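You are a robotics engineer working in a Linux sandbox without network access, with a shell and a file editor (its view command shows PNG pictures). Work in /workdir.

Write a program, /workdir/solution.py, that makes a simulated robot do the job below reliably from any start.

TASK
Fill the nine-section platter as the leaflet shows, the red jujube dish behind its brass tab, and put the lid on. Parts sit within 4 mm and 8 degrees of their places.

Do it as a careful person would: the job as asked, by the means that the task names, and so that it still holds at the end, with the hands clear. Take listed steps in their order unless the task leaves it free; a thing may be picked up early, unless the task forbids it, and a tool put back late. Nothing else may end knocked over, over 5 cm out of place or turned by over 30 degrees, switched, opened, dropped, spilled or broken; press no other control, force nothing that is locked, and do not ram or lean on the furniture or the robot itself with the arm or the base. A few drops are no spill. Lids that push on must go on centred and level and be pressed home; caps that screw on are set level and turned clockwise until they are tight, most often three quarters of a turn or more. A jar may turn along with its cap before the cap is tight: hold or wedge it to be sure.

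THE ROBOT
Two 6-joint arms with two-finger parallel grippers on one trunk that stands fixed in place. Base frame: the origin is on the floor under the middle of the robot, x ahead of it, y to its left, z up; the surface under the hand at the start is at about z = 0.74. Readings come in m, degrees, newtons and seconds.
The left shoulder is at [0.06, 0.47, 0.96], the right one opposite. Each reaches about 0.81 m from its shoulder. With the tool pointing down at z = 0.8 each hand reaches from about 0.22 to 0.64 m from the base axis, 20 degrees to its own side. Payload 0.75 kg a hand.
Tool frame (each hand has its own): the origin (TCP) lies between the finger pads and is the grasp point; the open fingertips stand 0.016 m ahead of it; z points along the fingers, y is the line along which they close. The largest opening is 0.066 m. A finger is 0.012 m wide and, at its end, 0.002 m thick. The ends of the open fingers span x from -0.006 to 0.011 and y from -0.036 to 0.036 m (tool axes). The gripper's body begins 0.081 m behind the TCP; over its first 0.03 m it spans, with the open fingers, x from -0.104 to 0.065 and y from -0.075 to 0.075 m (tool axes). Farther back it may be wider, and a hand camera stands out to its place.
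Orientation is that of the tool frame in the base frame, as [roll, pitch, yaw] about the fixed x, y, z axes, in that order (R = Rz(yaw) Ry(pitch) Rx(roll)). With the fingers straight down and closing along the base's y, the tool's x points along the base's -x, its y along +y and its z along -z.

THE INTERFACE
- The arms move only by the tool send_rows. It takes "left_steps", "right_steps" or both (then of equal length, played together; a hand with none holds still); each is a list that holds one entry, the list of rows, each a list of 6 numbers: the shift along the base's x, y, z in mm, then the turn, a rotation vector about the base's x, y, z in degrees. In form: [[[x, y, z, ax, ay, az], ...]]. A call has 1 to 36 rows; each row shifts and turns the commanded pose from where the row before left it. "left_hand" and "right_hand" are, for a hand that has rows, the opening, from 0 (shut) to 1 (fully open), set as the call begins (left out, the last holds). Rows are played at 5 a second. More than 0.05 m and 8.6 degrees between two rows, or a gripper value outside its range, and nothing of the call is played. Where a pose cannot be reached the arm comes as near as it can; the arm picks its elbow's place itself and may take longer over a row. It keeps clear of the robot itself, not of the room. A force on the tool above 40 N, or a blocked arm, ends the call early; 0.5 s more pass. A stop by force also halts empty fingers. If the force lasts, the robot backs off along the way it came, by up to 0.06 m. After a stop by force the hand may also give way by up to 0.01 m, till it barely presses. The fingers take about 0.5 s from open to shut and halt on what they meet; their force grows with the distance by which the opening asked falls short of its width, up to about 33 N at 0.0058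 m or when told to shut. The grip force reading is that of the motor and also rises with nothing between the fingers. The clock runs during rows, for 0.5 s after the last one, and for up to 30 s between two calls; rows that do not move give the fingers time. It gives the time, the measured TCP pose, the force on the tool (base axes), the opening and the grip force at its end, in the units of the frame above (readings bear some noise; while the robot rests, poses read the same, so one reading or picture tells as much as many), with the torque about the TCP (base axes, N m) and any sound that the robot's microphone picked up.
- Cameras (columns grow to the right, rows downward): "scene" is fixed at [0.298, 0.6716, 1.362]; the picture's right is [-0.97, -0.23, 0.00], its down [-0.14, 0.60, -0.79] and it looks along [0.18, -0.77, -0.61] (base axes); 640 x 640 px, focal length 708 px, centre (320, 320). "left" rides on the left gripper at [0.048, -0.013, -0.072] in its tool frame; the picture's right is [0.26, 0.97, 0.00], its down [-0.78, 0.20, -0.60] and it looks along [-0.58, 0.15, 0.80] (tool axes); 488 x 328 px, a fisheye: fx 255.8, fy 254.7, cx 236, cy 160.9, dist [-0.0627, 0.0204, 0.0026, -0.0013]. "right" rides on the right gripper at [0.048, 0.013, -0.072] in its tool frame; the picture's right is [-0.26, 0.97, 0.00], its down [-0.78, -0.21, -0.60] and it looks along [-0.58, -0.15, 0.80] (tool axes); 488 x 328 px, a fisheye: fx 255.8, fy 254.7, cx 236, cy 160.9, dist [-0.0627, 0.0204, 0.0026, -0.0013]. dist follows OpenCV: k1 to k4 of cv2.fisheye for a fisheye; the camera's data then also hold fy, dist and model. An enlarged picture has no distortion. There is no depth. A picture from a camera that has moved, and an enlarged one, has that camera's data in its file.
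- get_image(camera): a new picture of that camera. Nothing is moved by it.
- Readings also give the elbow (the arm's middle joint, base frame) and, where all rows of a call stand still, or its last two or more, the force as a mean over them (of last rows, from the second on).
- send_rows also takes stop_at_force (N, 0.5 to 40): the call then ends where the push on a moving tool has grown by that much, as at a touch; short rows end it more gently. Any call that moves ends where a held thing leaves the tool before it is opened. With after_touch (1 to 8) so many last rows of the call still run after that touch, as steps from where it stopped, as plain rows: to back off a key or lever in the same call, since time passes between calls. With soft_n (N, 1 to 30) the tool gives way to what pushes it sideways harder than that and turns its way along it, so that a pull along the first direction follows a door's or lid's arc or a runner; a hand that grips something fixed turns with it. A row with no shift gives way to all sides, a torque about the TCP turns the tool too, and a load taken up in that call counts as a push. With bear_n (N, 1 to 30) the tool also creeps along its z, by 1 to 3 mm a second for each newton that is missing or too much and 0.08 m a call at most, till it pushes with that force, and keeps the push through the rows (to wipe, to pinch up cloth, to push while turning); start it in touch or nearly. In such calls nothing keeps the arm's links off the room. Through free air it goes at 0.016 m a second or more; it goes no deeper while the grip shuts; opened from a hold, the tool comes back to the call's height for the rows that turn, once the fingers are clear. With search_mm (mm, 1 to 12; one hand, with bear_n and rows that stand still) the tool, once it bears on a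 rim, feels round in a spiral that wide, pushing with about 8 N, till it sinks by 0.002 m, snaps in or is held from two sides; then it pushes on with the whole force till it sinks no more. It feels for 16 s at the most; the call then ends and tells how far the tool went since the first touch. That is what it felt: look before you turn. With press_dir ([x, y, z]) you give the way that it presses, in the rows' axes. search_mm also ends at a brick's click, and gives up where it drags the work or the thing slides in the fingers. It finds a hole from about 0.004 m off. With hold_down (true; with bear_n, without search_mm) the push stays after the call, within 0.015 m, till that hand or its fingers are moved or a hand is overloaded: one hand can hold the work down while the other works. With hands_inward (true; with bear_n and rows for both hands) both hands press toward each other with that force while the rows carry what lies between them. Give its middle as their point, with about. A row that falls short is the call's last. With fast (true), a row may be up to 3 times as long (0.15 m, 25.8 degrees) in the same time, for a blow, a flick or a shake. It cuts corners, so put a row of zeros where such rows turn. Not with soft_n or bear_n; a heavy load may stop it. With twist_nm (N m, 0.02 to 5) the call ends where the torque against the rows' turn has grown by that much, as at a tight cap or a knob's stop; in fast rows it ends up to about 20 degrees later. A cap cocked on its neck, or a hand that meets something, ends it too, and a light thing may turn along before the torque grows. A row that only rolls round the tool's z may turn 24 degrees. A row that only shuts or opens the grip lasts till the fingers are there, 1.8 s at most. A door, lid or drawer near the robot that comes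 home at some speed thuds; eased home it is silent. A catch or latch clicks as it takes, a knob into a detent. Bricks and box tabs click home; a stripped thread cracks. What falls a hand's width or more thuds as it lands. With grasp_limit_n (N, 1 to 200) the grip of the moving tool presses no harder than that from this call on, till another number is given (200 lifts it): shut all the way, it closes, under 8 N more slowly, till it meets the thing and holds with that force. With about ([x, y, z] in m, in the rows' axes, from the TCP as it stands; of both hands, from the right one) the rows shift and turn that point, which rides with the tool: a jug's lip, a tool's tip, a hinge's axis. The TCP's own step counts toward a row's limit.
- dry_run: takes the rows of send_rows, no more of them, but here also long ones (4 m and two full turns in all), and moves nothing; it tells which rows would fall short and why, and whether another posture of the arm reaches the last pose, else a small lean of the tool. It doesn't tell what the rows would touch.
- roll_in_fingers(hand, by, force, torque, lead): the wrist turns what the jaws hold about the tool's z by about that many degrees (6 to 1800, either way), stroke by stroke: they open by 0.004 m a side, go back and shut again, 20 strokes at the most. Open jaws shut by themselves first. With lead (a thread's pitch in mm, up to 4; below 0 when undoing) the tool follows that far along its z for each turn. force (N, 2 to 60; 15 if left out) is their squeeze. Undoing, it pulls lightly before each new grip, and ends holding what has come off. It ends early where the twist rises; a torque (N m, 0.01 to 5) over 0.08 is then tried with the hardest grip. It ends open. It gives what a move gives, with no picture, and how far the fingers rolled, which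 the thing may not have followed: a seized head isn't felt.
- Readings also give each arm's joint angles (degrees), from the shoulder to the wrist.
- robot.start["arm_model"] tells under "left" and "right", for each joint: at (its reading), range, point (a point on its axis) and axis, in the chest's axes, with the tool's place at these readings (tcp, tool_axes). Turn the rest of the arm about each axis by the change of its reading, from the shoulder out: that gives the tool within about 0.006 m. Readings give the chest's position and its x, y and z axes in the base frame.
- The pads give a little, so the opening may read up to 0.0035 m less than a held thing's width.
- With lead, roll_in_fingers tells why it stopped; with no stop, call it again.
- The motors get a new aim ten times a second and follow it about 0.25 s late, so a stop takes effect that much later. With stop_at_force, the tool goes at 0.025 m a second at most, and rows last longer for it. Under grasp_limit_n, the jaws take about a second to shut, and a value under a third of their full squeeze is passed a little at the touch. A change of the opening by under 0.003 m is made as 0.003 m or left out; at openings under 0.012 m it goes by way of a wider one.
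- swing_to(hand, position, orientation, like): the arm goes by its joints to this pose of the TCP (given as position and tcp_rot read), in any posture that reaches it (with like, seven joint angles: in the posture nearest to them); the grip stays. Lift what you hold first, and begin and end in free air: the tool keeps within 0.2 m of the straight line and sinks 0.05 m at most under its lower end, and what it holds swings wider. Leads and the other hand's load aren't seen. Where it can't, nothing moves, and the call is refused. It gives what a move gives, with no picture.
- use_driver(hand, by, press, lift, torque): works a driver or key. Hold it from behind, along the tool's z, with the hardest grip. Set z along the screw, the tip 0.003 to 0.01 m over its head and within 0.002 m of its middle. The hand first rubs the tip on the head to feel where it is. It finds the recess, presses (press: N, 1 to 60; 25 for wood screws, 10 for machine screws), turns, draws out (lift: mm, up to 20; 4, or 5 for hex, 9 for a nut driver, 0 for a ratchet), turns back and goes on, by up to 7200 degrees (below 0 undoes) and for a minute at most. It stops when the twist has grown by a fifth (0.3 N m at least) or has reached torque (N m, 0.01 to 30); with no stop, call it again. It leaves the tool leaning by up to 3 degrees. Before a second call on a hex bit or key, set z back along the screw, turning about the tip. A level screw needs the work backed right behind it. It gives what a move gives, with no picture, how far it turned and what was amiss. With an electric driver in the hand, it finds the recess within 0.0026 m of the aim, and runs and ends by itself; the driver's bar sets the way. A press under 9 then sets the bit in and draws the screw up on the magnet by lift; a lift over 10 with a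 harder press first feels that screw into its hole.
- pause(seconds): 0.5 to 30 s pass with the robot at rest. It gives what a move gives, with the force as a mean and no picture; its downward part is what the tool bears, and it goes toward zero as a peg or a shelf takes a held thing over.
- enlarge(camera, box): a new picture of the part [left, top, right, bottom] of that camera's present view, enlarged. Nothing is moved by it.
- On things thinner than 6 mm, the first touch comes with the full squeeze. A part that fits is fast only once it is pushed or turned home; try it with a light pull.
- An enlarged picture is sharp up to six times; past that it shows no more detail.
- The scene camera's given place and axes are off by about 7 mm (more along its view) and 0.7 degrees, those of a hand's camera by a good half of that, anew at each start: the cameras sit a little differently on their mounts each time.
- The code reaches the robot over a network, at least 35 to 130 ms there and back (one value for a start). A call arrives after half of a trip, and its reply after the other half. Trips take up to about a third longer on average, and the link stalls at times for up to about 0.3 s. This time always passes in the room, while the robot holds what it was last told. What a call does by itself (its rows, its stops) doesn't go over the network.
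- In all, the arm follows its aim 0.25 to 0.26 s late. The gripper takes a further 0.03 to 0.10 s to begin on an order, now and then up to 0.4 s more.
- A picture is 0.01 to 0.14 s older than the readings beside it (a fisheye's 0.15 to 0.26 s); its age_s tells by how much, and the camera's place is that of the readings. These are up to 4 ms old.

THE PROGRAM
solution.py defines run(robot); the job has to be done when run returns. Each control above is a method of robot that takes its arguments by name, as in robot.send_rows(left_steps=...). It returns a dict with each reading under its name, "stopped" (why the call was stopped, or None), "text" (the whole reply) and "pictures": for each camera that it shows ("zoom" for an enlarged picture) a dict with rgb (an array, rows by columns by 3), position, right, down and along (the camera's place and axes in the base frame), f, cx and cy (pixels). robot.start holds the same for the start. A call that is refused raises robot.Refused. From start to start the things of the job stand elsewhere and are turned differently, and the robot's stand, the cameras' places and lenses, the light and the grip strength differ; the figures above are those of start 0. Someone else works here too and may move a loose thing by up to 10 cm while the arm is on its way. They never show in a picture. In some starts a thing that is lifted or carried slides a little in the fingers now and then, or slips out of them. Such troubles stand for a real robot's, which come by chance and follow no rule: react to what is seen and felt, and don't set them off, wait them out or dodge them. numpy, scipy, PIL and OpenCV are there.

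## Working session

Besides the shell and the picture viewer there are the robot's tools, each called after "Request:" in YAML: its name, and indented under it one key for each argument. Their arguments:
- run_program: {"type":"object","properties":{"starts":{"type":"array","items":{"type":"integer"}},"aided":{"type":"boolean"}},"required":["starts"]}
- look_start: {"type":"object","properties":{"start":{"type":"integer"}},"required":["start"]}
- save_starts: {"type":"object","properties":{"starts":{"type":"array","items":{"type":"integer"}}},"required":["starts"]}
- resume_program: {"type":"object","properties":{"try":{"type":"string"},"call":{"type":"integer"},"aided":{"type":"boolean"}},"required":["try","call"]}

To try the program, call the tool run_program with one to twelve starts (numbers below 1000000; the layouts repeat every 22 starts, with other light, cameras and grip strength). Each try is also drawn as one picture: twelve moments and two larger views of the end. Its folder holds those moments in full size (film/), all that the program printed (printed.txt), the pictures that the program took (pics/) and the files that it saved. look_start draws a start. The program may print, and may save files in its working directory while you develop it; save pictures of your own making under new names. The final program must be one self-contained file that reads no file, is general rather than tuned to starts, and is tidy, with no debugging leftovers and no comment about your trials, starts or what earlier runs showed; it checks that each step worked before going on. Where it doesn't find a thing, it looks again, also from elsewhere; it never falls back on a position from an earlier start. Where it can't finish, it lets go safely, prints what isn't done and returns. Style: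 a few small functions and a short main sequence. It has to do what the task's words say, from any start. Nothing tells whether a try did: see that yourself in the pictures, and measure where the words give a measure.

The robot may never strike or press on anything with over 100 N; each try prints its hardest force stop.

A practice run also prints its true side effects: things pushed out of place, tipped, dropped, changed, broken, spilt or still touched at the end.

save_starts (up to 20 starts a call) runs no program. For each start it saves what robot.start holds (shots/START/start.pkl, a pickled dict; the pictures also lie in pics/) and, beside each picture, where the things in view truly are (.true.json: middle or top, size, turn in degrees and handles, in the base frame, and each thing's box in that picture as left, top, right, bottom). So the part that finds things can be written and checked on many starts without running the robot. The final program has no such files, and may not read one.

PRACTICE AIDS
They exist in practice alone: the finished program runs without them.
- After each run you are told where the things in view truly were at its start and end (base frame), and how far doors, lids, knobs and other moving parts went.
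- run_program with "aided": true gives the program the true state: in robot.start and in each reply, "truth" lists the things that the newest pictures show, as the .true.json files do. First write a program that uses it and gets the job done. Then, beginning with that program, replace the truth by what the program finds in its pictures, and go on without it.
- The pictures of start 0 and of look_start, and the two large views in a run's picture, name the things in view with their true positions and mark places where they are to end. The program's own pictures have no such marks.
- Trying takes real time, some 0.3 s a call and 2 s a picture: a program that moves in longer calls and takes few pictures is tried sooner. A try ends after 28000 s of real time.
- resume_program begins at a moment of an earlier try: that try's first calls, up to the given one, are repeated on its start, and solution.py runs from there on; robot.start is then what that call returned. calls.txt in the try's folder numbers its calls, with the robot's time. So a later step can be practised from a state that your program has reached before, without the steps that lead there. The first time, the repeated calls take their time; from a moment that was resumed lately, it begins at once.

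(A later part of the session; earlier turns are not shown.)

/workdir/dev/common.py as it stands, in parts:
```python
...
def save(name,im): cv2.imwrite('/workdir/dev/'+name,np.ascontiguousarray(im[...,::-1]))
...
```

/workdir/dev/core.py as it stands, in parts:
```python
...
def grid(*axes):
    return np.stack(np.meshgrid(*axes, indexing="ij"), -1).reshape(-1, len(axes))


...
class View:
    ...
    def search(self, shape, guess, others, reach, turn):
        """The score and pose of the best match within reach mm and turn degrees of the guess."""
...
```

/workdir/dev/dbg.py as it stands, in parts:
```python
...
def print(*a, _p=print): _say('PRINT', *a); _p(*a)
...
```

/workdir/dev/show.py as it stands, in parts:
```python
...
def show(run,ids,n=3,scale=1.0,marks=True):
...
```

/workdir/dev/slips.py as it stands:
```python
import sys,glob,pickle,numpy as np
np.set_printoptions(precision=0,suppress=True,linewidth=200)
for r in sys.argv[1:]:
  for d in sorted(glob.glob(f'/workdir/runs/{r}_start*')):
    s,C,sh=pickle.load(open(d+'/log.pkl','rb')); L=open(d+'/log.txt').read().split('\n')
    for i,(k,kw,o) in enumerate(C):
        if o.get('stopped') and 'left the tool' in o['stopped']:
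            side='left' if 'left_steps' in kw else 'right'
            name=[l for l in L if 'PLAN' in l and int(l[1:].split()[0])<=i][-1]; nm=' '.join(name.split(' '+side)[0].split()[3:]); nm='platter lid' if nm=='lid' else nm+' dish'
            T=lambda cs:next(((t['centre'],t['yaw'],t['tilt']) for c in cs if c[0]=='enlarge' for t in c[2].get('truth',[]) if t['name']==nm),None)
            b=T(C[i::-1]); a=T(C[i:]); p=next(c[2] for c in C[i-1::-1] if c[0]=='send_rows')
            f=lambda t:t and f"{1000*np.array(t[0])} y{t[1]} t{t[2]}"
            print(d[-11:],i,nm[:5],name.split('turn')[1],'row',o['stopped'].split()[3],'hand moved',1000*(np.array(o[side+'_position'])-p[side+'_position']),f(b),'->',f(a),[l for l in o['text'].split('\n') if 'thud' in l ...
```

Request:
run_program:
  starts: [3,11]
  aided: true

```text
start 3: the program ran to its end; ended at 701 s after 336 calls; force stops 0; side effects: none; picture: runs/014_start3/film.png
truly, at the start (base frame, m): eight-sided platter middle [0.531, -0.037, 0.757], turned -86.0 degrees; jujube dish middle [0.525, 0.16, 0.767], turned -87.0 degrees; pine nut dish middle [0.535, -0.242, 0.767], turned -92.0 degrees; pumpkin seed dish middle [0.431, 0.27, 0.767], turned -88.0 degrees; persimmon dish middle [0.441, -0.246, 0.767], turned -85.0 degrees; black bean dish middle [0.636, 0.278, 0.767], turned -50.0 degrees; ginkgo dish middle [0.431, 0.16, 0.767], turned -88.0 degrees; sweet potato dish middle [0.613, -0.222, 0.767], turned 82.0 degrees; chestnut dish middle [0.525, 0.27, 0.767], turned -94.0 degrees; rice sweet dish middle [0.619, 0.16, 0.775], turned -88.0 degrees; platter lid middle [0.52, -0.425, 0.779], turned -90.0 degrees; slim dish tray middle [0.535, -0.242, 0.745], turned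 -88.0 degrees; wide dish tray middle [0.525, 0.215, 0.745], turned -90.0 degrees
truly, at the end (base frame, m): eight-sided platter middle [0.538, -0.043, 0.757], turned -86.0 degrees; jujube dish middle [0.483, -0.047, 0.769], turned -86.0 degrees; pine nut dish middle [0.503, -0.089, 0.769], turned -41.0 degrees; pumpkin seed dish middle [0.549, -0.105, 0.769], turned 4.0 degrees; persimmon dish middle [0.593, -0.084, 0.769], turned 49.0 degrees; black bean dish middle [0.608, -0.038, 0.769], turned 94.0 degrees; ginkgo dish middle [0.587, 0.005, 0.769], turned 139.0 degrees; sweet potato dish middle [0.541, 0.021, 0.769], turned -176.0 degrees; chestnut dish middle [0.498, -0.001, 0.769], turned -131.0 degrees; rice sweet dish middle [0.545, -0.042, 0.777], turned -131.0 degrees; platter lid middle [0.547, -0.042, 0.801], turned 94.0 degrees; slim dish tray middle [0.535, -0.242, 0.745], turned -88.0 degrees; wide dish tray middle [0.526, 0.215, 0.745], turned -90.0 degrees
calls 336 pics 110 cpu 105

start 11: the program ran to its end; ended at 739 s after 358 calls; force stops 0; side effects: none; picture: runs/014_start11/film.png
truly, at the start (base frame, m): eight-sided platter middle [0.569, 0.005, 0.757], turned -91.0 degrees; jujube dish middle [0.578, 0.203, 0.767], turned -90.0 degrees; pine nut dish middle [0.575, -0.18, 0.767], turned -94.0 degrees; pumpkin seed dish middle [0.489, 0.317, 0.767], turned -91.0 degrees; persimmon dish middle [0.481, -0.18, 0.767], turned -87.0 degrees; black bean dish middle [0.676, 0.309, 0.767], turned -97.0 degrees; ginkgo dish middle [0.484, 0.207, 0.767], turned -91.0 degrees; sweet potato dish middle [0.665, -0.207, 0.767], turned 117.0 degrees; chestnut dish middle [0.583, 0.313, 0.767], turned -97.0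 degrees; rice sweet dish middle [0.672, 0.199, 0.775], turned -91.0 degrees; platter lid middle [0.57, -0.375, 0.779], turned -90.0 degrees; slim dish tray middle [0.575, -0.18, 0.745], turned -90.0 degrees
truly, at the end (base frame, m): eight-sided platter middle [0.576, 0.006, 0.757], turned -90.0 degrees; jujube dish middle [0.52, 0.006, 0.769], turned -90.0 degrees; pumpkin seed dish middle [0.583, -0.057, 0.769], turned 0.0 degrees; chestnut dish middle [0.538, 0.051, 0.769], turned -135.0 degrees; platter lid middle [0.585, 0.006, 0.801], turned 90.0 degrees; wide dish tray middle [0.58, 0.258, 0.745], turned -93.0 degrees; slim dish tray middle [0.575, -0.18, 0.745], turned -90.0 degrees
truly, parts that move: brown mailer left outer wall turns from 90 (shut) to 0 (open) degrees: -0 at the start, -0 to -0 on the way, -0 at the end
Trying again: the sweet potato is not where it should be.
calls 358 pics 109 cpu 102
```

```bash
cd /workdir/dev; python summ.py 014; grep -n "PRINT T" -B14 -A10 ../runs/014_start11/log.txt | cut -c1-150
```

```text
014_start3 calls 336 reseat 0 F21 truth 10 ok
014_start11 calls 358 reseat 0 F18 truth 10 ok
    [164 p54] PRINT Trying again: the sweet potato is not where it should be.
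187-[155 p50]   move left miss [ 0.2  0.6  1.9 -0.1  0.1 -0. ] F [-0.2  0.1  6.3] w58.2
188-[156 p51] look left plat:0.91/135 EX:0.90/47+4,t0 | plat err[-6.4  2.6  0.1]0 ches err[-6.6  2.6  0.2]0 TILT1
189-[156 p51]   seated True [-0.  -0.9  0.5 -0.  -0.1 -0.1]
190-[157 p51]   hand 1 w66.0 0.0
191-[158 p51]   move left miss [ 2.3  0.5  2.5 -0.1 -0.1  0.1] F [-0.9  1.2 -2.1] w66.0
192-[159 p52] look left plat:0.94/160 ches:1.00/44 EX:1.00/45+2,t0 | plat err[-6.2  2.6  0.1]0 ches err[-7.   2.4 -0.3]0
193-[159 p52] PLACED chestnut [ 0.6 -0.7 -0.   0.  -0.2 -0.1]
194-[159 p52]   seated True [ 0.6 -0.7 -0.   0.  -0.2 -0.1]
195-[159 p52] PLAN sweet potato right at [ 668.8 -206.7  745.3] turn -90 lean 30 seat tilt0
196-[160 p52]   move left miss [ 0.9 -1.   7.5  1.1 -1.2 -0.1] F [ 2.2 -1.8  0.1] w66.0
197-[161 p52]   move right miss [ -5.2   2.4 -20.3  -0.2   1.8   0.1] F [ 0.9 -0.1  1.1] w66.0
198-[162 p52]   move right miss [ 0.1  1.2 -1.2 -0.2  0.2  0.3] F [ 2.9  0.5 -0.9] w66.0
199-[163 p53] look right !swee:0.67/18 EX!:0.73/21+4,t0 |
200-[164 p54] look right !swee:0.66/19 EX!:0.67/19+4,t0 |
201:[164 p54] PRINT Trying again: the sweet potato is not where it should be.
202-[165 p54]   hand 1 w66.0 0.1
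203-[166 p54]   move right miss [ 0.8 -0.4 -0.9  0.2  0.1 -0.5] F [ 0.6  0.  -1.8] w66.0
204-[167 p54]   hand 1 w66.0 0.0
205-[168 p54]   move left miss [-0.5  3.4  0.1  0.6  0.2 -0.1] F [-0.3 -0.3 -1.6] w66.0
206-[169 p54]   move right miss [ 2.3  0.3  4.   0.2 -1.5  0.7] F [4.5 2.3 0.4] w66.0
207-[170 p55] look right lid:1.00/44 |
208-[170 p55] discover swee:1.00/11 missing 0
209-[170 p55] SURVEY swee[ 660.5 -206.9  745.6] [ 0.1  0.  -0.  -0.   1.5  1. ] [-0.8  0.1 -0.2  2.5  2.2 -2.3]
210-[170 p55] PLAN sweet potato right at [ 660.5 -206.9  745.6] turn -0 lean 24 spot [ 285. -210.] tilt0
211-[171 p55]   move right miss [-2.2  0.7 -4.5  0.4  0.8  0. ] F [ 0.2  0.4 -0.1] w66.0
```

View /workdir/runs/014_start11/film.png

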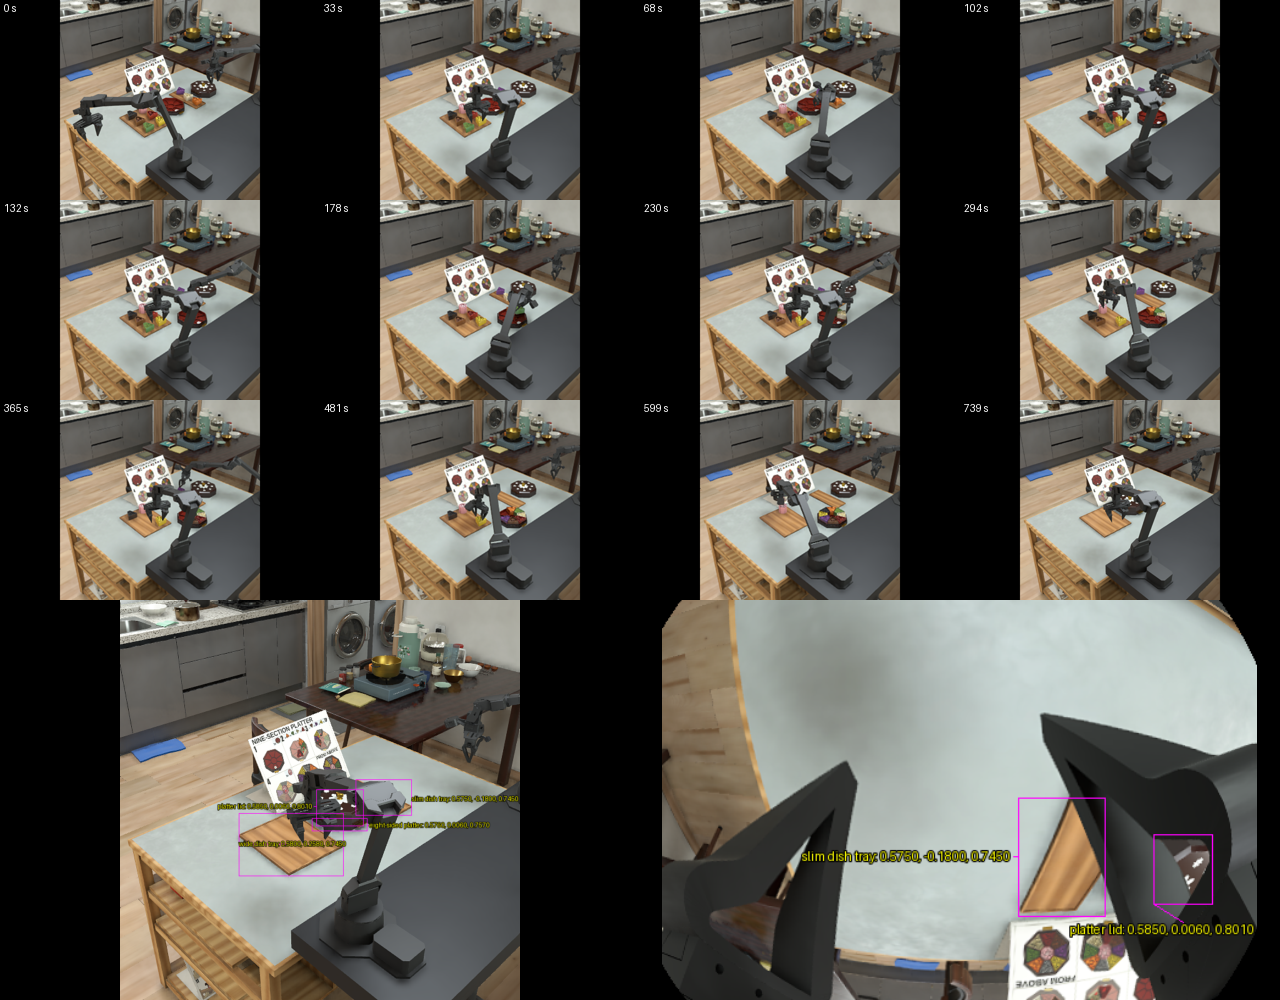

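```bash
cd /workdir/dev; python - <<'E'
import glob,json,pickle
S={}
for f in glob.glob('/workdir/shots/*/pics/*.true.json'):
    for t in json.load(open(f))['things']:
        if not any(k in t['name'] for k in('dish','platter')): S.setdefault((t['name'],f.split('/')[3]),t.get('centre'))
for d in glob.glob('/workdir/runs/01*/log.pkl'):
    for k,kw,o in pickle.load(open(d,'rb'))[1]:
        for t in o.get('truth',[]):
            if not any(k in t['name'] for k in('dish','platter')): S.setdefault((t['name'],d.split('/')[3]),(t.get('centre'),t.get('size')))
print(len(S)); print(list(S.items())[:12])
E
```

```text
2
[(('sweet mould base', '014_start11'), ([0.82, 0.41, 0.588], [0.38, 0.08, 0.076])), (('brown mailer left outer wall', '014_start11'), ([0.555, 0.49, 0.386], None))]
```

Request:
run_program:
  starts: [5,7,9,12,13,14,15,16,17,19]
  aided: true

```text
start 5: the program ran to its end; ended at 718 s after 323 calls; force stops 0; side effects: none; picture: runs/015_start5/film.png
truly, at the start (base frame, m): eight-sided platter middle [0.526, -0.036, 0.757], turned -89.0 degrees; jujube dish middle [0.527, 0.164, 0.767], turned -83.0 degrees; pine nut dish middle [0.528, -0.226, 0.767], turned -97.0 degrees; pumpkin seed dish middle [0.426, 0.268, 0.767], turned -84.0 degrees; persimmon dish middle [0.434, -0.221, 0.767], turned -90.0 degrees; black bean dish middle [0.614, 0.28, 0.767], turned -90.0 degrees; ginkgo dish middle [0.434, 0.158, 0.767], turned -84.0 degrees; sweet potato dish middle [0.637, -0.249, 0.767], turned -94.0 degrees; chestnut dish middle [0.52, 0.274, 0.767], turned -90.0 degrees; rice sweet dish middle [0.621, 0.171, 0.775], turned -84.0 degrees; platter lid middle [0.537, -0.42, 0.779], turned -85.0 degrees; slim dish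 tray middle [0.528, -0.226, 0.745], turned -93.0 degrees; wide dish tray middle [0.524, 0.219, 0.745], turned -86.0 degrees
truly, at the end (base frame, m): eight-sided platter middle [0.532, -0.042, 0.757], turned -89.0 degrees; jujube dish middle [0.478, -0.043, 0.769], turned -89.0 degrees; pine nut dish middle [0.496, -0.087, 0.769], turned -45.0 degrees; pumpkin seed dish middle [0.54, -0.105, 0.769], turned 1.0 degrees; persimmon dish middle [0.585, -0.086, 0.769], turned 45.0 degrees; black bean dish middle [0.603, -0.041, 0.769], turned 91.0 degrees; ginkgo dish middle [0.584, 0.003, 0.769], turned 136.0 degrees; chestnut dish middle [0.494, 0.002, 0.769], turned -134.0 degrees; rice sweet dish middle [0.54, -0.042, 0.777], turned -89.0 degrees; platter lid middle [0.541, -0.042, 0.801], turned 91.0 degrees; wide dish tray middle [0.524, 0.219, 0.745], turned -86.0 degrees; slim dish tray middle [0.528, -0.226, 0.745], turned -93.0 degrees
Trying again: the rice sweet is not where it should be.
calls 323 pics 106 cpu 137

start 7: the program ran to its end; ended at 962 s after 424 calls; force stops 0; side effects: none; picture: runs/015_start7/film.png
truly, at the start (base frame, m): eight-sided platter middle [0.532, -0.046, 0.757], turned -92.0 degrees; jujube dish middle [0.525, 0.16, 0.767], turned -87.0 degrees; pine nut dish middle [0.508, -0.234, 0.767], turned -92.0 degrees; pumpkin seed dish middle [0.431, 0.27, 0.767], turned -88.0 degrees; persimmon dish middle [0.414, -0.236, 0.767], turned -85.0 degrees; black bean dish middle [0.619, 0.27, 0.767], turned -94.0 degrees; ginkgo dish middle [0.431, 0.16, 0.767], turned -88.0 degrees; sweet potato dish middle [0.602, -0.231, 0.767], turned -85.0 degrees; chestnut dish middle [0.525, 0.27, 0.767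], turned -94.0 degrees; rice sweet dish middle [0.619, 0.16, 0.775], turned -88.0 degrees; platter lid middle [0.552, -0.425, 0.779], turned -89.0 degrees; slim dish tray middle [0.508, -0.234, 0.745], turned -88.0 degrees; wide dish tray middle [0.525, 0.215, 0.745], turned -90.0 degrees
truly, at the end (base frame, m): eight-sided platter middle [0.539, -0.049, 0.757], turned -93.0 degrees; jujube dish middle [0.485, -0.045, 0.769], turned -93.0 degrees; persimmon dish middle [0.589, -0.096, 0.769], turned 42.0 degrees; black bean dish middle [0.61, -0.053, 0.769], turned 87.0 degrees; ginkgo dish middle [0.594, -0.006, 0.769], turned 132.0 degrees; sweet potato dish middle [0.55, 0.013, 0.769], turned 177.0 degrees; chestnut dish middle [0.505, -0.003, 0.769], turned -138.0 degrees; rice sweet dish middle [0.547, -0.049, 0.777], turned -48.0 degrees; platter lid middle [0.549, -0.05, 0.801], turned 87.0 degrees; slim dish tray middle [0.508, -0.234, 0.745], turned -88.0 degrees; wide dish tray middle [0.525, 0.215, 0.745], turned -90.0 degrees
Trying again: the right arm stopped: stopped in row 5 (right hand): the held thing left the tool; the commanded pose is now the measured one.
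Trying again: the pumpkin seed is not where it should be.
Trying again: the right arm stopped: stopped in row 7 (right hand): the held thing left the tool; the commanded pose is now the measured one.
Trying again: the right arm stopped: stopped in row 7 (right hand): the held thing left the tool; the commanded pose is now the measured one.
calls 424 pics 124 cpu 168

start 9: the program ran to its end; ended at 706 s after 319 calls; force stops 0; side effects: none; picture: runs/015_start9/film.png
truly, at the start (base frame, m): eight-sided platter middle [0.533, -0.035, 0.757], turned -86.0 degrees; jujube dish middle [0.525, 0.16, 0.767], turned -87.0 degrees; pine nut dish middle [0.537, -0.23, 0.767], turned -93.0 degrees; pumpkin seed dish middle [0.431, 0.27, 0.767], turned -88.0 degrees; persimmon dish middle [0.437, -0.244, 0.767], turned -178.0 degrees; black bean dish middle [0.619, 0.27, 0.767], turned -94.0 degrees; ginkgo dish middle [0.431, 0.16, 0.767], turned -88.0 degrees; sweet potato dish middle [0.631, -0.229, 0.767], turned -86.0 degrees; chestnut dish middle [0.525, 0.27, 0.767], turned -94.0 degrees; rice sweet dish middle [0.619, 0.16, 0.775], turned -88.0 degrees; platter lid middle [0.52, -0.425, 0.779], turned -90.0 degrees; slim dish tray middle [0.537, -0.23, 0.745], turned -89.0 degrees; wide dish tray middle [0.525, 0.215, 0.745], turned -90.0 degrees
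truly, at the end (base frame, m): eight-sided platter middle [0.54, -0.035, 0.757], turned -86.0 degrees; jujube dish middle [0.485, -0.04, 0.769], turned -86.0 degrees; pine nut dish middle [0.506, -0.082, 0.769], turned -41.0 degrees; pumpkin seed dish middle [0.551, -0.098, 0.769], turned 4.0 degrees; persimmon dish middle [0.595, -0.077, 0.769], turned 49.0 degrees; black bean dish middle [0.61, -0.031, 0.769], turned 94.0 degrees; ginkgo dish middle [0.588, 0.013, 0.769], turned 139.0 degrees; chestnut dish middle [0.499, 0.007, 0.769], turned -131.0 degrees; rice sweet dish middle [0.547, -0.035, 0.777], turned -86.0 degrees; platter lid middle [0.549, -0.035, 0.801], turned 94.0 degrees; slim dish tray middle [0.537, -0.23, 0.745], turned -89.0 degrees; wide dish tray middle [0.525, 0.215, 0.745], turned -90.0 degrees
calls 319 pics 103 cpu 132

start 12: the program ran to its end; ended at 713 s after 320 calls; force stops 0; side effects: none; picture: runs/015_start12/film.png
truly, at the start (base frame, m): eight-sided platter middle [0.541, -0.047, 0.757], turned -91.0 degrees; jujube dish middle [0.531, 0.16, 0.767], turned -89.0 degrees; pine nut dish middle [0.525, -0.23, 0.767], turned -94.0 degrees; pumpkin seed dish middle [0.442, 0.274, 0.767], turned -90.0 degrees; persimmon dish middle [0.431, -0.23, 0.767], turned -87.0 degrees; black bean dish middle [0.63, 0.266, 0.767], turned -96.0 degrees; ginkgo dish middle [0.437, 0.164, 0.767], turned -90.0 degrees; sweet potato dish middle [0.619, -0.23, 0.767], turned -87.0 degrees; chestnut dish middle [0.536, 0.27, 0.767], turned -96.0 degrees; rice sweet dish middle [0.636, 0.146, 0.775], turned -153.0 degrees; platter lid middle [0.518, -0.419, 0.779], turned -93.0 degrees; slim dish tray middle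 [0.525, -0.23, 0.745], turned -90.0 degrees; wide dish tray middle [0.533, 0.215, 0.745], turned -92.0 degrees
truly, at the end (base frame, m): eight-sided platter middle [0.548, -0.046, 0.757], turned -90.0 degrees; jujube dish middle [0.493, -0.047, 0.769], turned -90.0 degrees; pumpkin seed dish middle [0.555, -0.11, 0.769], turned 0.0 degrees; persimmon dish middle [0.6, -0.092, 0.769], turned 45.0 degrees; black bean dish middle [0.618, -0.047, 0.769], turned 90.0 degrees; ginkgo dish middle [0.6, -0.002, 0.769], turned 135.0 degrees; chestnut dish middle [0.511, -0.001, 0.769], turned -135.0 degrees; rice sweet dish middle [0.555, -0.047, 0.777], turned 135.0 degrees; platter lid middle [0.557, -0.047, 0.801], turned 90.0 degrees; slim dish tray middle [0.525, -0.23, 0.745], turned -90.0 degrees; wide dish tray middle [0.533, 0.215, 0.745], turned -92.0 degrees
calls 320 pics 103 cpu 132

start 13: the program ran to its end; ended at 881 s after 382 calls; force stops 0; side effects: none; picture: runs/015_start13/film.png
truly, at the start (base frame, m): eight-sided platter middle [0.517, -0.04, 0.757], turned -88.0 degrees; jujube dish middle [0.525, 0.16, 0.767], turned -87.0 degrees; pine nut dish middle [0.499, -0.233, 0.767], turned -94.0 degrees; pumpkin seed dish middle [0.431, 0.27, 0.767], turned -88.0 degrees; persimmon dish middle [0.405, -0.233, 0.767], turned -87.0 degrees; black bean dish middle [0.634, 0.26, 0.767], turned -79.0 degrees; ginkgo dish middle [0.431, 0.16, 0.767], turned -88.0 degrees; sweet potato dish middle [0.593, -0.233, 0.767], turned -87.0 degrees; chestnut dish middle [0.525, 0.27, 0.767], turned -94.0 degrees; rice sweet dish middle [0.619, 0.16, 0.775], turned -88.0 degrees; platter lid middle [0.516, -0.427, 0.779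], turned -88.0 degrees; slim dish tray middle [0.499, -0.233, 0.745], turned -90.0 degrees
truly, at the end (base frame, m): eight-sided platter middle [0.524, -0.038, 0.757], turned -85.0 degrees; jujube dish middle [0.469, -0.044, 0.769], turned -85.0 degrees; pumpkin seed dish middle [0.537, -0.1, 0.769], turned 5.0 degrees; persimmon dish middle [0.58, -0.078, 0.769], turned 50.0 degrees; black bean dish middle [0.594, -0.032, 0.769], turned 95.0 degrees; ginkgo dish middle [0.572, 0.01, 0.769], turned 140.0 degrees; chestnut dish middle [0.483, 0.003, 0.769], turned -130.0 degrees; rice sweet dish middle [0.531, -0.038, 0.777], turned -85.0 degrees; platter lid middle [0.533, -0.038, 0.801], turned 95.0 degrees; slim dish tray middle [0.498, -0.233, 0.745], turned -90.0 degrees; wide dish tray middle [0.525, 0.215, 0.745], turned -90.0 degrees
Trying again: the left arm stopped: stopped in row 6 (left hand): the held thing left the tool; the commanded pose is now the measured one.
Trying again: the right arm stopped: stopped in row 7 (right hand): the held thing left the tool; the commanded pose is now the measured one.
Trying again: the right arm stopped: stopped in row 6 (right hand): the held thing left the tool; the commanded pose is now the measured one.
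Trying again: the rice sweet is not where it should be.
calls 382 pics 122 cpu 163

start 14: the program ran to its end; ended at 906 s after 420 calls; force stops 0; side effects: none; picture: runs/015_start14/film.png
truly, at the start (base frame, m): eight-sided platter middle [0.568, 0.007, 0.757], turned -91.0 degrees; jujube dish middle [0.585, 0.204, 0.767], turned -84.0 degrees; pine nut dish middle [0.579, -0.175, 0.767], turned -93.0 degrees; pumpkin seed dish middle [0.486, 0.309, 0.767], turned -85.0 degrees; persimmon dish middle [0.485, -0.176, 0.767], turned -86.0 degrees; black bean dish middle [0.674, 0.318, 0.767], turned -91.0 degrees; ginkgo dish middle [0.491, 0.199, 0.767], turned -85.0 degrees; sweet potato dish middle [0.673, -0.174, 0.767], turned -86.0 degrees; chestnut dish middle [0.58, 0.314, 0.767], turned -91.0 degrees; rice sweet dish middle [0.679, 0.208, 0.775], turned -85.0 degrees; platter lid middle [0.599, -0.369, 0.779], turned -86.0 degrees; slim dish tray middle [0.579, -0.175, 0.745], turned -89.0 degrees
truly, at the end (base frame, m): eight-sided platter middle [0.572, 0.01, 0.757], turned -88.0 degrees; jujube dish middle [0.517, 0.007, 0.769], turned -88.0 degrees; pumpkin seed dish middle [0.582, -0.052, 0.769], turned 2.0 degrees; ginkgo dish middle [0.623, 0.057, 0.769], turned 137.0 degrees; chestnut dish middle [0.533, 0.053, 0.769], turned -133.0 degrees; platter lid middle [0.582, 0.01, 0.801], turned 92.0 degrees; wide dish tray middle [0.583, 0.259, 0.745], turned -87.0 degrees; slim dish tray middle [0.579, -0.175, 0.745], turned -89.0 degrees
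Trying again: the right arm stopped: stopped in row 10 (right hand): the held thing left the tool; the commanded pose is now the measured one.
Trying again: the left hand does not get there.
calls 420 pics 132 cpu 170

start 15: the program ran to its end; ended at 765 s after 337 calls; force stops 0; side effects: none; picture: runs/015_start15/film.png
truly, at the start (base frame, m): eight-sided platter middle [0.54, -0.035, 0.757], turned -92.0 degrees; jujube dish middle [0.526, 0.137, 0.767], turned -135.0 degrees; pine nut dish middle [0.509, -0.231, 0.767], turned -88.0 degrees; pumpkin seed dish middle [0.431, 0.27, 0.767], turned -88.0 degrees; persimmon dish middle [0.416, -0.241, 0.767], turned -81.0 degrees; black bean dish middle [0.619, 0.27, 0.767], turned -94.0 degrees; ginkgo dish middle [0.431, 0.16, 0.767], turned -88.0 degrees; sweet potato dish middle [0.602, -0.22, 0.767], turned -81.0 degrees; chestnut dish middle [0.525, 0.27, 0.767], turned -94.0 degrees; rice sweet dish middle [0.634, 0.161, 0.775], turned -107.0 degrees; platter lid middle [0.52, -0.425, 0.779], turned -90.0 degrees; wide dish tray middle [0.525, 0.215, 0.745], turned -90.0 degrees; slim dish tray middle [0.509, -0.231, 0.745], turned -84.0 degrees
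truly, at the end (base frame, m): eight-sided platter middle [0.542, -0.032, 0.757], turned -91.0 degrees; jujube dish middle [0.487, -0.032, 0.769], turned -91.0 degrees; pine nut dish middle [0.503, -0.076, 0.769], turned -46.0 degrees; pumpkin seed dish middle [0.548, -0.096, 0.769], turned -1.0 degrees; persimmon dish middle [0.594, -0.078, 0.769], turned 44.0 degrees; black bean dish middle [0.613, -0.035, 0.769], turned 89.0 degrees; ginkgo dish middle [0.596, 0.011, 0.769], turned 134.0 degrees; chestnut dish middle [0.506, 0.012, 0.769], turned -136.0 degrees; rice sweet dish middle [0.549, -0.032, 0.777], turned -91.0 degrees; platter lid middle [0.551, -0.033, 0.801], turned 89.0 degrees; slim dish tray middle [0.509, -0.231, 0.745], turned -84.0 degrees; wide dish tray middle [0.525, 0.215, 0.745], turned -90.0 degrees
Trying again: the pumpkin seed is not where it should be.
calls 337 pics 109 cpu 137

start 16: the program ran to its end; ended at 767 s after 341 calls; force stops 0; side effects: none; picture: runs/015_start16/film.png
truly, at the start (base frame, m): eight-sided platter middle [0.539, -0.032, 0.757], turned -89.0 degrees; jujube dish middle [0.531, 0.164, 0.767], turned -89.0 degrees; pine nut dish middle [0.514, -0.226, 0.767], turned -89.0 degrees; pumpkin seed dish middle [0.441, 0.278, 0.767], turned -90.0 degrees; persimmon dish middle [0.421, -0.235, 0.767], turned -82.0 degrees; black bean dish middle [0.629, 0.271, 0.767], turned -96.0 degrees; ginkgo dish middle [0.437, 0.168, 0.767], turned -90.0 degrees; sweet potato dish middle [0.608, -0.218, 0.767], turned -82.0 degrees; chestnut dish middle [0.535, 0.274, 0.767], turned -96.0 degrees; rice sweet dish middle [0.625, 0.161, 0.775], turned -90.0 degrees; platter lid middle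 [0.545, -0.421, 0.779], turned -92.0 degrees; slim dish tray middle [0.514, -0.226, 0.745], turned -85.0 degrees; wide dish tray middle [0.533, 0.219, 0.745], turned -92.0 degrees
truly, at the end (base frame, m): eight-sided platter middle [0.549, -0.039, 0.757], turned -90.0 degrees; jujube dish middle [0.494, -0.04, 0.769], turned -90.0 degrees; pumpkin seed dish middle [0.556, -0.103, 0.769], turned 0.0 degrees; persimmon dish middle [0.601, -0.084, 0.769], turned 45.0 degrees; black bean dish middle [0.62, -0.04, 0.769], turned 90.0 degrees; ginkgo dish middle [0.601, 0.006, 0.769], turned 135.0 degrees; sweet potato dish middle [0.556, 0.024, 0.769], turned -180.0 degrees; chestnut dish middle [0.511, 0.005, 0.769], turned -135.0 degrees; rice sweet dish middle [0.556, -0.04, 0.777], turned -45.0 degrees; platter lid middle [0.558, -0.04, 0.801], turned 90.0 degrees; slim dish tray middle [0.514, -0.226, 0.745], turned -85.0 degrees; wide dish tray middle [0.533, 0.219, 0.745], turned -92.0 degrees
calls 341 pics 103 cpu 133

start 17: the program ran to its end; ended at 741 s after 330 calls; force stops 0; side effects: none; picture: runs/015_start17/film.png
truly, at the start (base frame, m): eight-sided platter middle [0.575, 0.001, 0.757], turned -91.0 degrees; jujube dish middle [0.58, 0.201, 0.767], turned -85.0 degrees; pine nut dish middle [0.559, -0.187, 0.767], turned -90.0 degrees; pumpkin seed dish middle [0.481, 0.307, 0.767], turned -86.0 degrees; persimmon dish middle [0.465, -0.193, 0.767], turned -83.0 degrees; black bean dish middle [0.669, 0.315, 0.767], turned -92.0 degrees; ginkgo dish middle [0.486, 0.197, 0.767], turned -86.0 degrees; sweet potato dish middle [0.652, -0.181, 0.767], turned -83.0 degrees; chestnut dish middle [0.575, 0.311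, 0.767], turned -92.0 degrees; rice sweet dish middle [0.674, 0.205, 0.775], turned -86.0 degrees; platter lid middle [0.57, -0.377, 0.779], turned -89.0 degrees; slim dish tray middle [0.559, -0.187, 0.745], turned -86.0 degrees
truly, at the end (base frame, m): eight-sided platter middle [0.582, 0.0, 0.757], turned -90.0 degrees; jujube dish middle [0.526, -0.001, 0.769], turned -90.0 degrees; pumpkin seed dish middle [0.589, -0.063, 0.769], turned 0.0 degrees; ginkgo dish middle [0.633, 0.045, 0.769], turned 135.0 degrees; chestnut dish middle [0.543, 0.044, 0.769], turned -135.0 degrees; platter lid middle [0.591, 0.0, 0.801], turned 90.0 degrees; wide dish tray middle [0.577, 0.256, 0.745], turned -88.0 degrees; slim dish tray middle [0.559, -0.187, 0.745], turned -86.0 degrees
calls 330 pics 106 cpu 137

start 19: the program ran to its end; ended at 840 s after 392 calls; force stops 0; side effects: none; picture: runs/015_start19/film.png
truly, at the start (base frame, m): eight-sided platter middle [0.56, 0.01, 0.757], turned -90.0 degrees; jujube dish middle [0.59, 0.203, 0.767], turned -84.0 degrees; pine nut dish middle [0.563, -0.171, 0.767], turned -93.0 degrees; pumpkin seed dish middle [0.491, 0.309, 0.767], turned -85.0 degrees; persimmon dish middle [0.469, -0.173, 0.767], turned -86.0 degrees; black bean dish middle [0.679, 0.318, 0.767], turned -91.0 degrees; ginkgo dish middle [0.496, 0.199, 0.767], turned -85.0 degrees; sweet potato dish middle [0.657, -0.169, 0.767], turned -86.0 degrees; chestnut dish middle [0.585, 0.313, 0.767], turned -91.0 degrees; rice sweet dish middle [0.684, 0.208, 0.775], turned -85.0 degrees; platter lid middle [0.568, -0.378, 0.779], turned -78.0 degrees; slim dish tray middle [0.563, -0.171, 0.745], turned -89.0 degrees
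truly, at the end (base frame, m): eight-sided platter middle [0.35, 0.008, 0.757], turned -89.0 degrees; jujube dish middle [0.296, 0.006, 0.769], turned -89.0 degrees; pine nut dish middle [0.315, -0.036, 0.769], turned -44.0 degrees; pumpkin seed dish middle [0.36, -0.056, 0.769], turned 1.0 degrees; persimmon dish middle [0.404, -0.036, 0.769], turned 46.0 degrees; black bean dish middle [0.422, 0.009, 0.769], turned 91.0 degrees; ginkgo dish middle [0.402, 0.053, 0.769], turned 137.0 degrees; sweet potato dish middle [0.358, 0.071, 0.769], turned -179.0 degrees; chestnut dish middle [0.313, 0.052, 0.769], turned -133.0 degrees; rice sweet dish middle [0.684, 0.208, 0.775], turned -85.0 degrees; platter lid middle [0.568, -0.378, 0.779], turned -78.0 degrees; wide dish tray middle [0.587, 0.258, 0.745], turned -87.0 degrees; slim dish tray middle [0.564, -0.171, 0.745], turned -89.0 degrees
Trying again: the rice sweet is not where it should be.
Trying again: the rice sweet is not where it should be.
Trying again: the rice sweet is not where it should be.
Trying again: the rice sweet is not where it should be.
Trying again: the rice sweet is not where it should be.
Trying again: the rice sweet is not where it should be.
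Trying again: the rice sweet is not where it should be.
Trying again: the rice sweet is not where it should be.
Given up: too many tries. Not in place: lid, rice sweet.
calls 392 pics 131 cpu 184
```

```bash
cd /workdir/dev; python summ.py 015 0; python slips.py 015; for s in 19 5 13; do grep -n "rice sweet is not" -B4 -m1 ../runs/015_start$s/log.txt | cut -c1-150; done; grep -n "does not get" -B14 -m1 ../runs/015_start14/log.txt | cut -c1-150
```

```text
015_start5 calls 323 reseat 0 F20 truth 10 ok
015_start7 calls 424 reseat 1 F19 truth 10 ok
015_start9 calls 319 reseat 0 F24 truth 10 ok
015_start12 calls 320 reseat 0 F20 truth 10 ok
015_start13 calls 382 reseat 0 F21 truth 10 ok
015_start14 calls 420 reseat 2 F19 truth 10 ok
015_start15 calls 337 reseat 0 F25 truth 10 ok
015_start16 calls 341 reseat 0 F21 truth 10 ok
015_start17 calls 330 reseat 0 F19 truth 10 ok
015_start19 calls 392 reseat 0 F15 truth 10 BAD {'rice swee': [382.0, -2.0, 0.0], 'platter l': [440.0, -22.0, 0.0]}
015_start13 74 pumpk  -90 lean 0 spot [285. 120.] tilt0 row 6 hand moved [-18. -22.  61.] [428. 270. 790.] y-88.0 t1 -> [428. 269. 767.] y-85.0 t0 []
015_start13 127 pine   90 lean 0 seat tilt0 row 7 hand moved [-0. -1. 24.] [ 499. -233.  767.] y-94.0 t0 -> [ 504. -236.  767.] y-87.0 t0 []
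015_start13 144 pine   90 lean 0 seat tilt0 row 6 hand moved [-18.  16.  62.] [ 504. -236.  791.] y-87.0 t0 -> [ 535. -236.  767.] y-87.0 t0 []
015_start14 168 sweet  180 lean 35 spot [ 285. -270.] tilt0 row 10 hand moved [-90. -17.  17.] [ 666. -173.  779.] y-86.0 t1 -> [ 611. -190.  768.] y-71.0 t4 []
/015_start7 51 persi  90 lean 0 seat tilt0 row 5 hand moved [-4.  4. 48.] [ 413. -236.  790.] y-85.0 t0 -> [ 416. -236.  767.] y-85.0 t0 []
/015_start7 129 pumpk  90 lean 0 seat tilt0 row 7 hand moved [ 10. -13.  68.] [235.  91. 783.] y179.0 t0 -> [234.  57. 760.] y-174.0 t0 []
/015_start7 372 platt  -0 lean 0 seat tilt0 row 7 hand moved [ 1.  1. 24.] [ 552. -425.  779.] y-89.0 t0 -> [ 552. -424.  779.] y-89.0 t0 []
332-[271 p86]   move left miss [ 2.3  0.2  2.2  0.1 -0.5  0.1] F [ 2.1 -1.3 -2.2] w66.0
333-[272 p86]   move left miss [ 1.2 -0.3  1.1 -0.1 -0.1 -0. ] F [ 5.1 -1.6 -1.7] w66.0
334-[273 p87] look left !rice:0.75/32 EX!:0.76/31+1,t0 |
335-[274 p88] look left !rice:0.76/32 EX!:0.77/32+0,t0 |
336:[274 p88] PRINT Trying again: the rice sweet is not where it should be.
308-[250 p84] PLAN rice sweet left at [624.1 168.1 746.6] turn -45 lean 24 seat tilt0
309-[251 p84]   move left miss [ 0.7  0.1 -0.6 -2.2  0.5 -0.9] F [ 1.4 -1.6  2.2] w65.9
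310-[252 p85] look left !rice:0.38/-12 EX!:0.38/-8+2,t0 |
311-[253 p86] look left !rice:0.40/-10 EX!:0.38/-9+4,t0 |
312:[253 p86] PRINT Trying again: the rice sweet is not where it should be.
382-[306 p99] PLAN rice sweet left at [621.6 160.  747.4] turn -45 lean 24 seat tilt0
383-[307 p99]   move left miss [ 0.2 -2.1  1.3  0.5  3.1 -0.8] F [ 1.8 -0.2  1. ] w66.0
384-[308 p100] look left !rice:0.34/-13 EX!:0.39/-8+1,t0 |
385-[309 p101] look left !rice:0.33/-13 EX!:0.38/-6+1,t0 |
386:[309 p101] PRINT Trying again: the rice sweet is not where it should be.
322-[263 p88] look left plat:0.98/159 EX:1.00/51+4,t0 | plat err[-5.5 -2.5  0.6]-1 blac err[-5.2 -3.6  0.9]0 TILT1
323-[264 p88]   move left miss [-0.1 -0.7  3.3 -0.4 -0.2  0.1] F [ 0.3 -1.4  0.2] w58.1
324-[265 p88]   move left miss [-0.1  0.7 -0.7  0.2  0.1 -0. ] F [-2.7  4.1 -0.6] w58.1
325-[266 p89] look left plat:0.99/170 EX:1.00/47+6,t10 | plat err[-5.5 -2.5  0.6]-1 blac err[-4.7 -5.9  3.8]0 TILT1
326-[267 p89]   move left miss [ 1.1 -0.4 -1.9  0.1 -0.  -0.4] F [-4.6  6.1 -1.2] w58.1
327-[268 p89]   move left miss [ 0.3 -0.4 -0.  -0.1  0.1  0.1] F [ 2.6 -4.4 -2.8] w58.1
328-[269 p90] look left plat:0.98/163 EX:0.91/46+5,t3 | plat err[-5.5 -2.6  0.6]-1 blac err[-3.7 -6.8  3.4]-1 TILT10
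329-[270 p90]   move left miss [-1.7 -0.2  3.4 -0.9 -0.7 -0.4] F [ 3.6 -3.6  0.3] w58.1
330-[271 p90]   move left miss [-3.6  0.  -1.6 -0.7 -0.3 -0.1] F [  6.8 -11.2   4.2] w58.1
331-[272 p90]   move left miss [-4.4  3.1 -1.9  0.   0.2  0.7] F [ 3.1 -7.4  2.8] w58.1
332-[273 p90]   move left miss [-4.7  4.6  3.6  0.3  0.4  0.6] F [-1.9  0.4 -0.7] w58.1
333-[274 p90]   move left miss [-4.4  4.3 -2.5  0.3  0.4  0.4] F [-2.1 -0.6  1.7] w58.1
334-[275 p91] look left plat:0.91/135 EX:0.85/42+3,t0 | plat err[-5.2 -5.4  0.6]-1 blac err[-2.9 -9.9  4. ]-1 TILT13
335-[276 p91]   move left miss [ 6.4  0.2 21.8 -0.8 -1.1 -0.6] F [-2.6  2.4  0.2] w58.1
336:[276 p91] PRINT Trying again: the left hand does not get there.
```

```bash
cd /workdir/dev; python - <<'E'
import show,cv2,common,numpy as np
ims=[]
for run,ids in (('015_start19',[87]),('015_start5',[85]),('015_start13',[100]),('015_start14',[88,89,90])):
    show.show(run,ids,3,1.0); im=cv2.imread('a.png')[...,::-1]; ims+= [im[:,488*k:488*k+488] for k in range(len(ids))]
common.save('a.png',common.grid(ims,3))
E
sed -n 305,322p ../runs/015_start14/log.txt | cut -c1-150
```

```text
[248 p82]   move left miss [-1.3  1.  -0.9  0.   0.2  0.4] F [-0.5  0.2 -2.4] w65.7
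[249 p83] look left blac:1.00/63 EX:1.00/63+0,t0 | blac err[-4.9 -2.5  0. ]-0
[249 p83] PLAN black bean left at [316.1 208.5 740. ] turn 90 lean -10 seat tilt0
[250 p83]   move left miss [ 1.9  2.6 -1.3  0.4 -2.1  0. ] F [ 0.2 -1.5  0.9] w65.7
[251 p84] look left rice:1.00/6 blac:1.00/41 EX:1.00/42+0,t0 | blac err[-4.4 -2.5 -0.1]-0
[252 p84]   move left miss [ 0.6  0.4  0.4 -0.2  0.1  0.2] F [-2.   1.7  0.9] w65.7
[253 p85] look left blac:1.00/55 EX:1.00/56-0,t0 | blac err[-4.2 -2.5 -0. ]-0
[254 p85]   move left miss [-0.8  0.   0.2  0.1  0.2  0.2] F [-2.4  2.4  1.9] w65.7
[255 p85]   hand 0 w58.1 25.1
[256 p85]   move left miss [-1.2  1.5 -1.3  0.5  0.3 -0.2] F [-0.9 -0.4 -2.5] w58.1
[257 p86] look left EX:1.00/51+1,t1 | blac err[-3.9 -2.8  0.2]-0
[257 p86] PICKED black bean grip [ 0.8 -0.4 -0.1 -0.1 -0.   0.2]
[258 p86]   move left miss [ 1.   1.3 -8.   0.6  1.6 -0.6] F [ 1.6 -0.9  0.3] w58.1
[259 p86]   move left miss [ 0.7 -0.9  0.8  0.   0.1 -0. ] F [ 4.7 -6.1 -2.3] w58.1
[260 p87] look left plat:0.99/165 EX:1.00/50+4,t1 | plat err[-5.2 -2.4  0.5]-1 blac err[-5.5 -2.9  0.8]-0 TILT1
[261 p87]   move left miss [-1.8  1.9 -1.3  0.3  0.5  0.1] F [-1.3  1.3  0.2] w58.1
[262 p87]   move left miss [ 0.  -0.4 -0.7 -0.1 -0.2 -0.1] F [-1.3  0.5  0.1] w58.1
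[263 p88] look left plat:0.98/159 EX:1.00/51+4,t0 | plat err[-5.5 -2.5  0.6]-1 blac err[-5.2 -3.6  0.9]0 TILT1
```

View /workdir/dev/a.png

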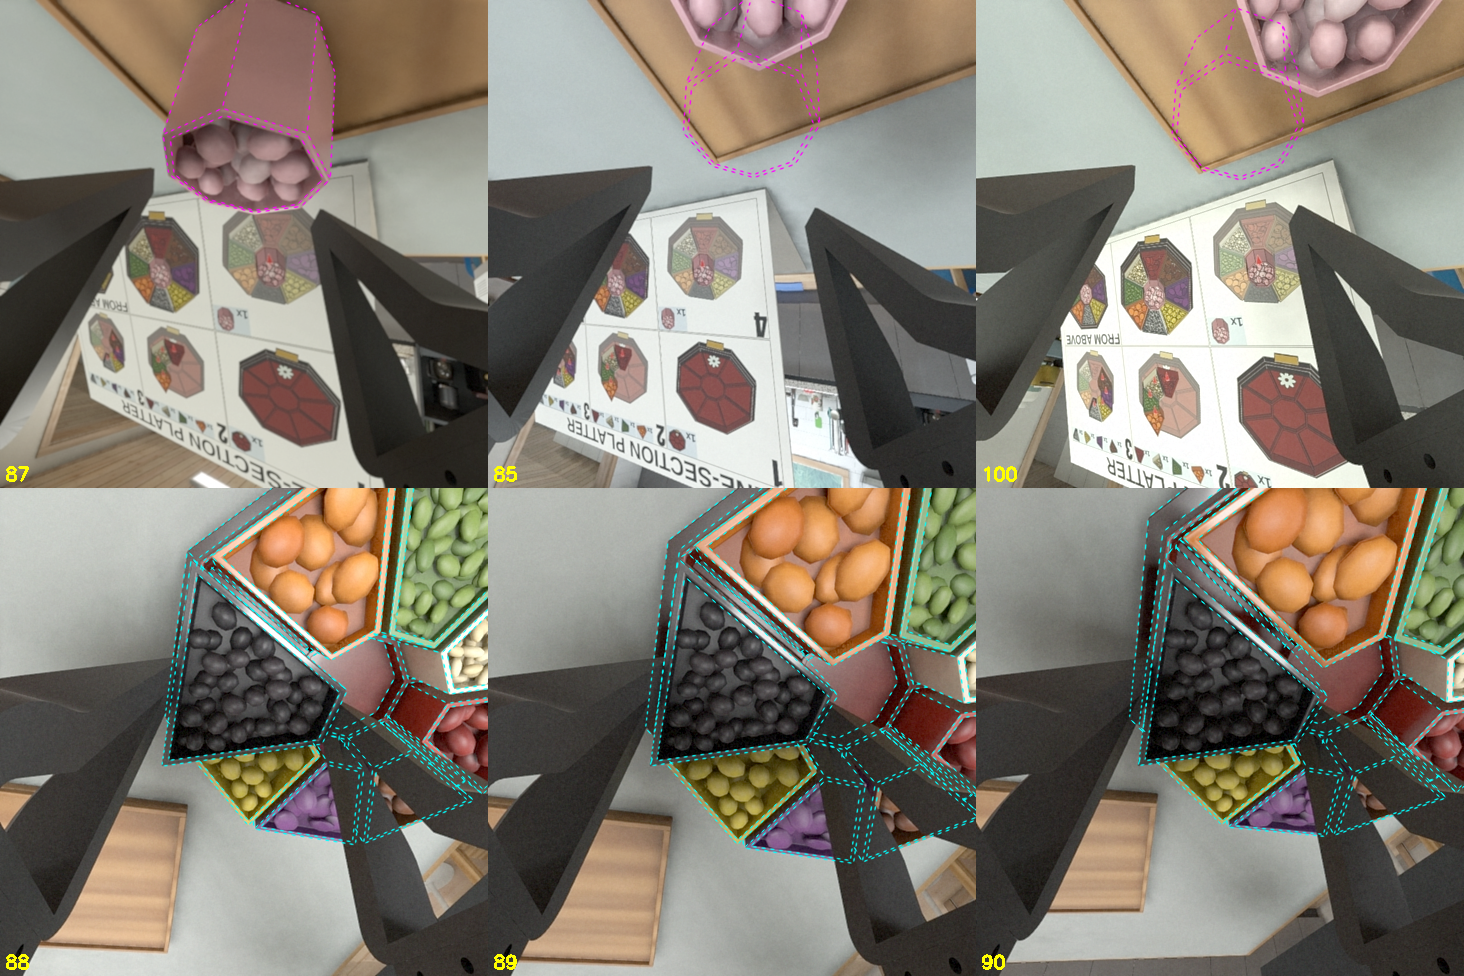

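```bash
cd /workdir/dev; python - <<'E'
import glob,re,numpy as np,collections
D=collections.defaultdict(list); S=collections.defaultdict(list)
for r in('010','011','012','014','015'):
  for d in sorted(glob.glob(f'/workdir/runs/{r}_start*')):
    name=None; held=False
    for l in open(d+'/log.txt'):
        if 'PLAN' in l: name=l.split()[3]
        if 'hand 0 ' in l: held=True
        if 'hand 1 ' in l: held=False
        m=re.search(r'EX(!?):([\d.]+)/(-?\w+)([+-]\w+),t(\d+)',l)
        if not m: continue
        t=re.search(name[:4]+r' err\[[^\]]*\]-?\d+( TILT(\d+))?',l); tt=int(t[2]) if t and t[2] else 0
        S[name].append(float(m[2]))
        try: df=int(m[4])
        except: continue
        if tt<=2 and int(m[5])<=2 : D[name,held].append(df)
        if df>=6 or tt>=4: print(d[-11:],l.split(']')[0],name,'held'*held,m[0],'true',tt)
for k in sorted(D): print(k,len(D[k]),np.percentile(D[k],[50,90,100]),end=' | ')
print()
for k in S: print(k,np.percentile([s for s in S[k] if s>.6],[0,2,10,50]).round(2),end=' | ')
E
```

```text
011_start10 [305 p101 rice held EX:0.81/33+17,t2 true 2
/011_start2 [275 p86 black held EX:1.00/43+7,t2 true 0
/011_start3 [49 p15 persimmon held EX:0.97/50+7,t1 true 1
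/011_start4 [129 p38 pine held EX:0.94/50+7,t1 true 1
/011_start4 [213 p64 sweet held EX:0.99/51+9,t1 true 1
/011_start6 [280 p87 black  EX:0.91/45+6,t4 true 0
/012_start3 [107 p31 pumpkin held EX:0.92/38+19,t3 true 3
014_start11 [129 p42 jujube held EX:0.95/48+6,t2 true 0
014_start11 [216 p67 sweet held EX:0.93/30+7,t3 true 3
/014_start3 [83 p26 pumpkin held EX:0.99/46+11,t1 true 1
/014_start3 [87 p28 pumpkin held EX:0.95/42+14,t3 true 3
/014_start3 [167 p55 chestnut held EX:0.99/44+7,t2 true 0
015_start14 [57 p18 persimmon held EX:0.98/47+8,t1 true 0
015_start14 [124 p41 jujube held EX:0.94/45+8,t3 true 2
015_start14 [168 p57 sweet held EX:0.74/37+12,t1 true 1
015_start14 [178 p59 sweet  EX:0.95/44+7,t4 true 4
015_start14 [181 p60 sweet  EX:0.95/46+14,t4 true 4
015_start14 [185 p61 sweet held EX:0.98/59+0,t5 true 4
015_start14 [266 p89 black held EX:1.00/47+6,t10 true 1
015_start14 [269 p90 black held EX:0.91/46+5,t3 true 10
015_start14 [275 p91 black held EX:0.85/42+3,t0 true 13
015_start14 [363 p116 lid held EX:0.91/25+7,t2 true 2
015_start14 [389 p123 lid held EX:0.82/24+14,t3 true 2
015_start17 [65 p20 pumpkin held EX:0.98/44+6,t0 true 0
015_start17 [86 p27 pine  EX:1.00/39+6,t2 true 0
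015_start17 [249 p80 black held EX:1.00/51+6,t2 true 0
015_start17 [261 p85 black held EX:1.00/51+7,t5 true 1
015_start19 [154 p50 chestnut held EX:0.90/44+8,t4 true 0
/015_start5 [196 p66 ginkgo held EX:0.88/35+21,t4 true 3
/015_start7 [79 p23 persimmon held EX:1.00/47+6,t2 true 2
/015_start7 [352 p105 rice held EX:0.92/46+6,t2 true 2
/015_start9 [269 p89 rice held EX:0.87/29+15,t3 true 3
('black', False) 106 [0. 1. 4.] | ('black', True) 117 [1. 2. 7.] | ('chestnut', False) 58 [0.  1.3 2. ] | ('chestnut', True) 92 [0. 2. 7.] | ('ginkgo', False) 51 [0. 1. 4.] | ('ginkgo', True) 91 [0. 1. 5.] | ('jujube', False) 61 [0. 2. 4.] | ('jujube', True) 105 [0. 1. 6.] | ('lid', False) 55 [0. 1. 1.] | ('lid', True) 101 [0. 2. 7.] | ('persimmon', False) 67 [0. 2. 4.] | ('persimmon', True) 109 [0. 1. 8.] | ('pine', False) 61 [0. 2. 6.] | ('pine', True) 103 [0. 1. 7.] | ('pumpkin', False) 108 [0. 1. 5.] | ('pumpkin', True) 118 [ 0.   1.3 11. ] | ('rice', False) 76 [0. 1. 4.] | ('rice', True) 82 [ 0.  1. 17.] | ('sweet', False) 79 [0. 2. 5.] | ('sweet', True) 101 [ 0.  2. 12.] | 
persimmon [0.67 0.96 0.98 0.99] | pumpkin [0.92 0.94 0.97 0.99] | pine [0.94 0.94 0.96 0.99] | jujube [0.91 0.95 0.97 1.  ] | chestnut [0.9  0.93 0.97 0.99] | sweet [0.67 0.93 0.95 0.99] | ginkgo [0.88 0.98 0.99 1.  ] | black [0.85 0.92 0.97 1.  ] | rice [0.73 0.75 0.79 0.97] | lid [0.82 0.85 0.88 0.91] | 
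```

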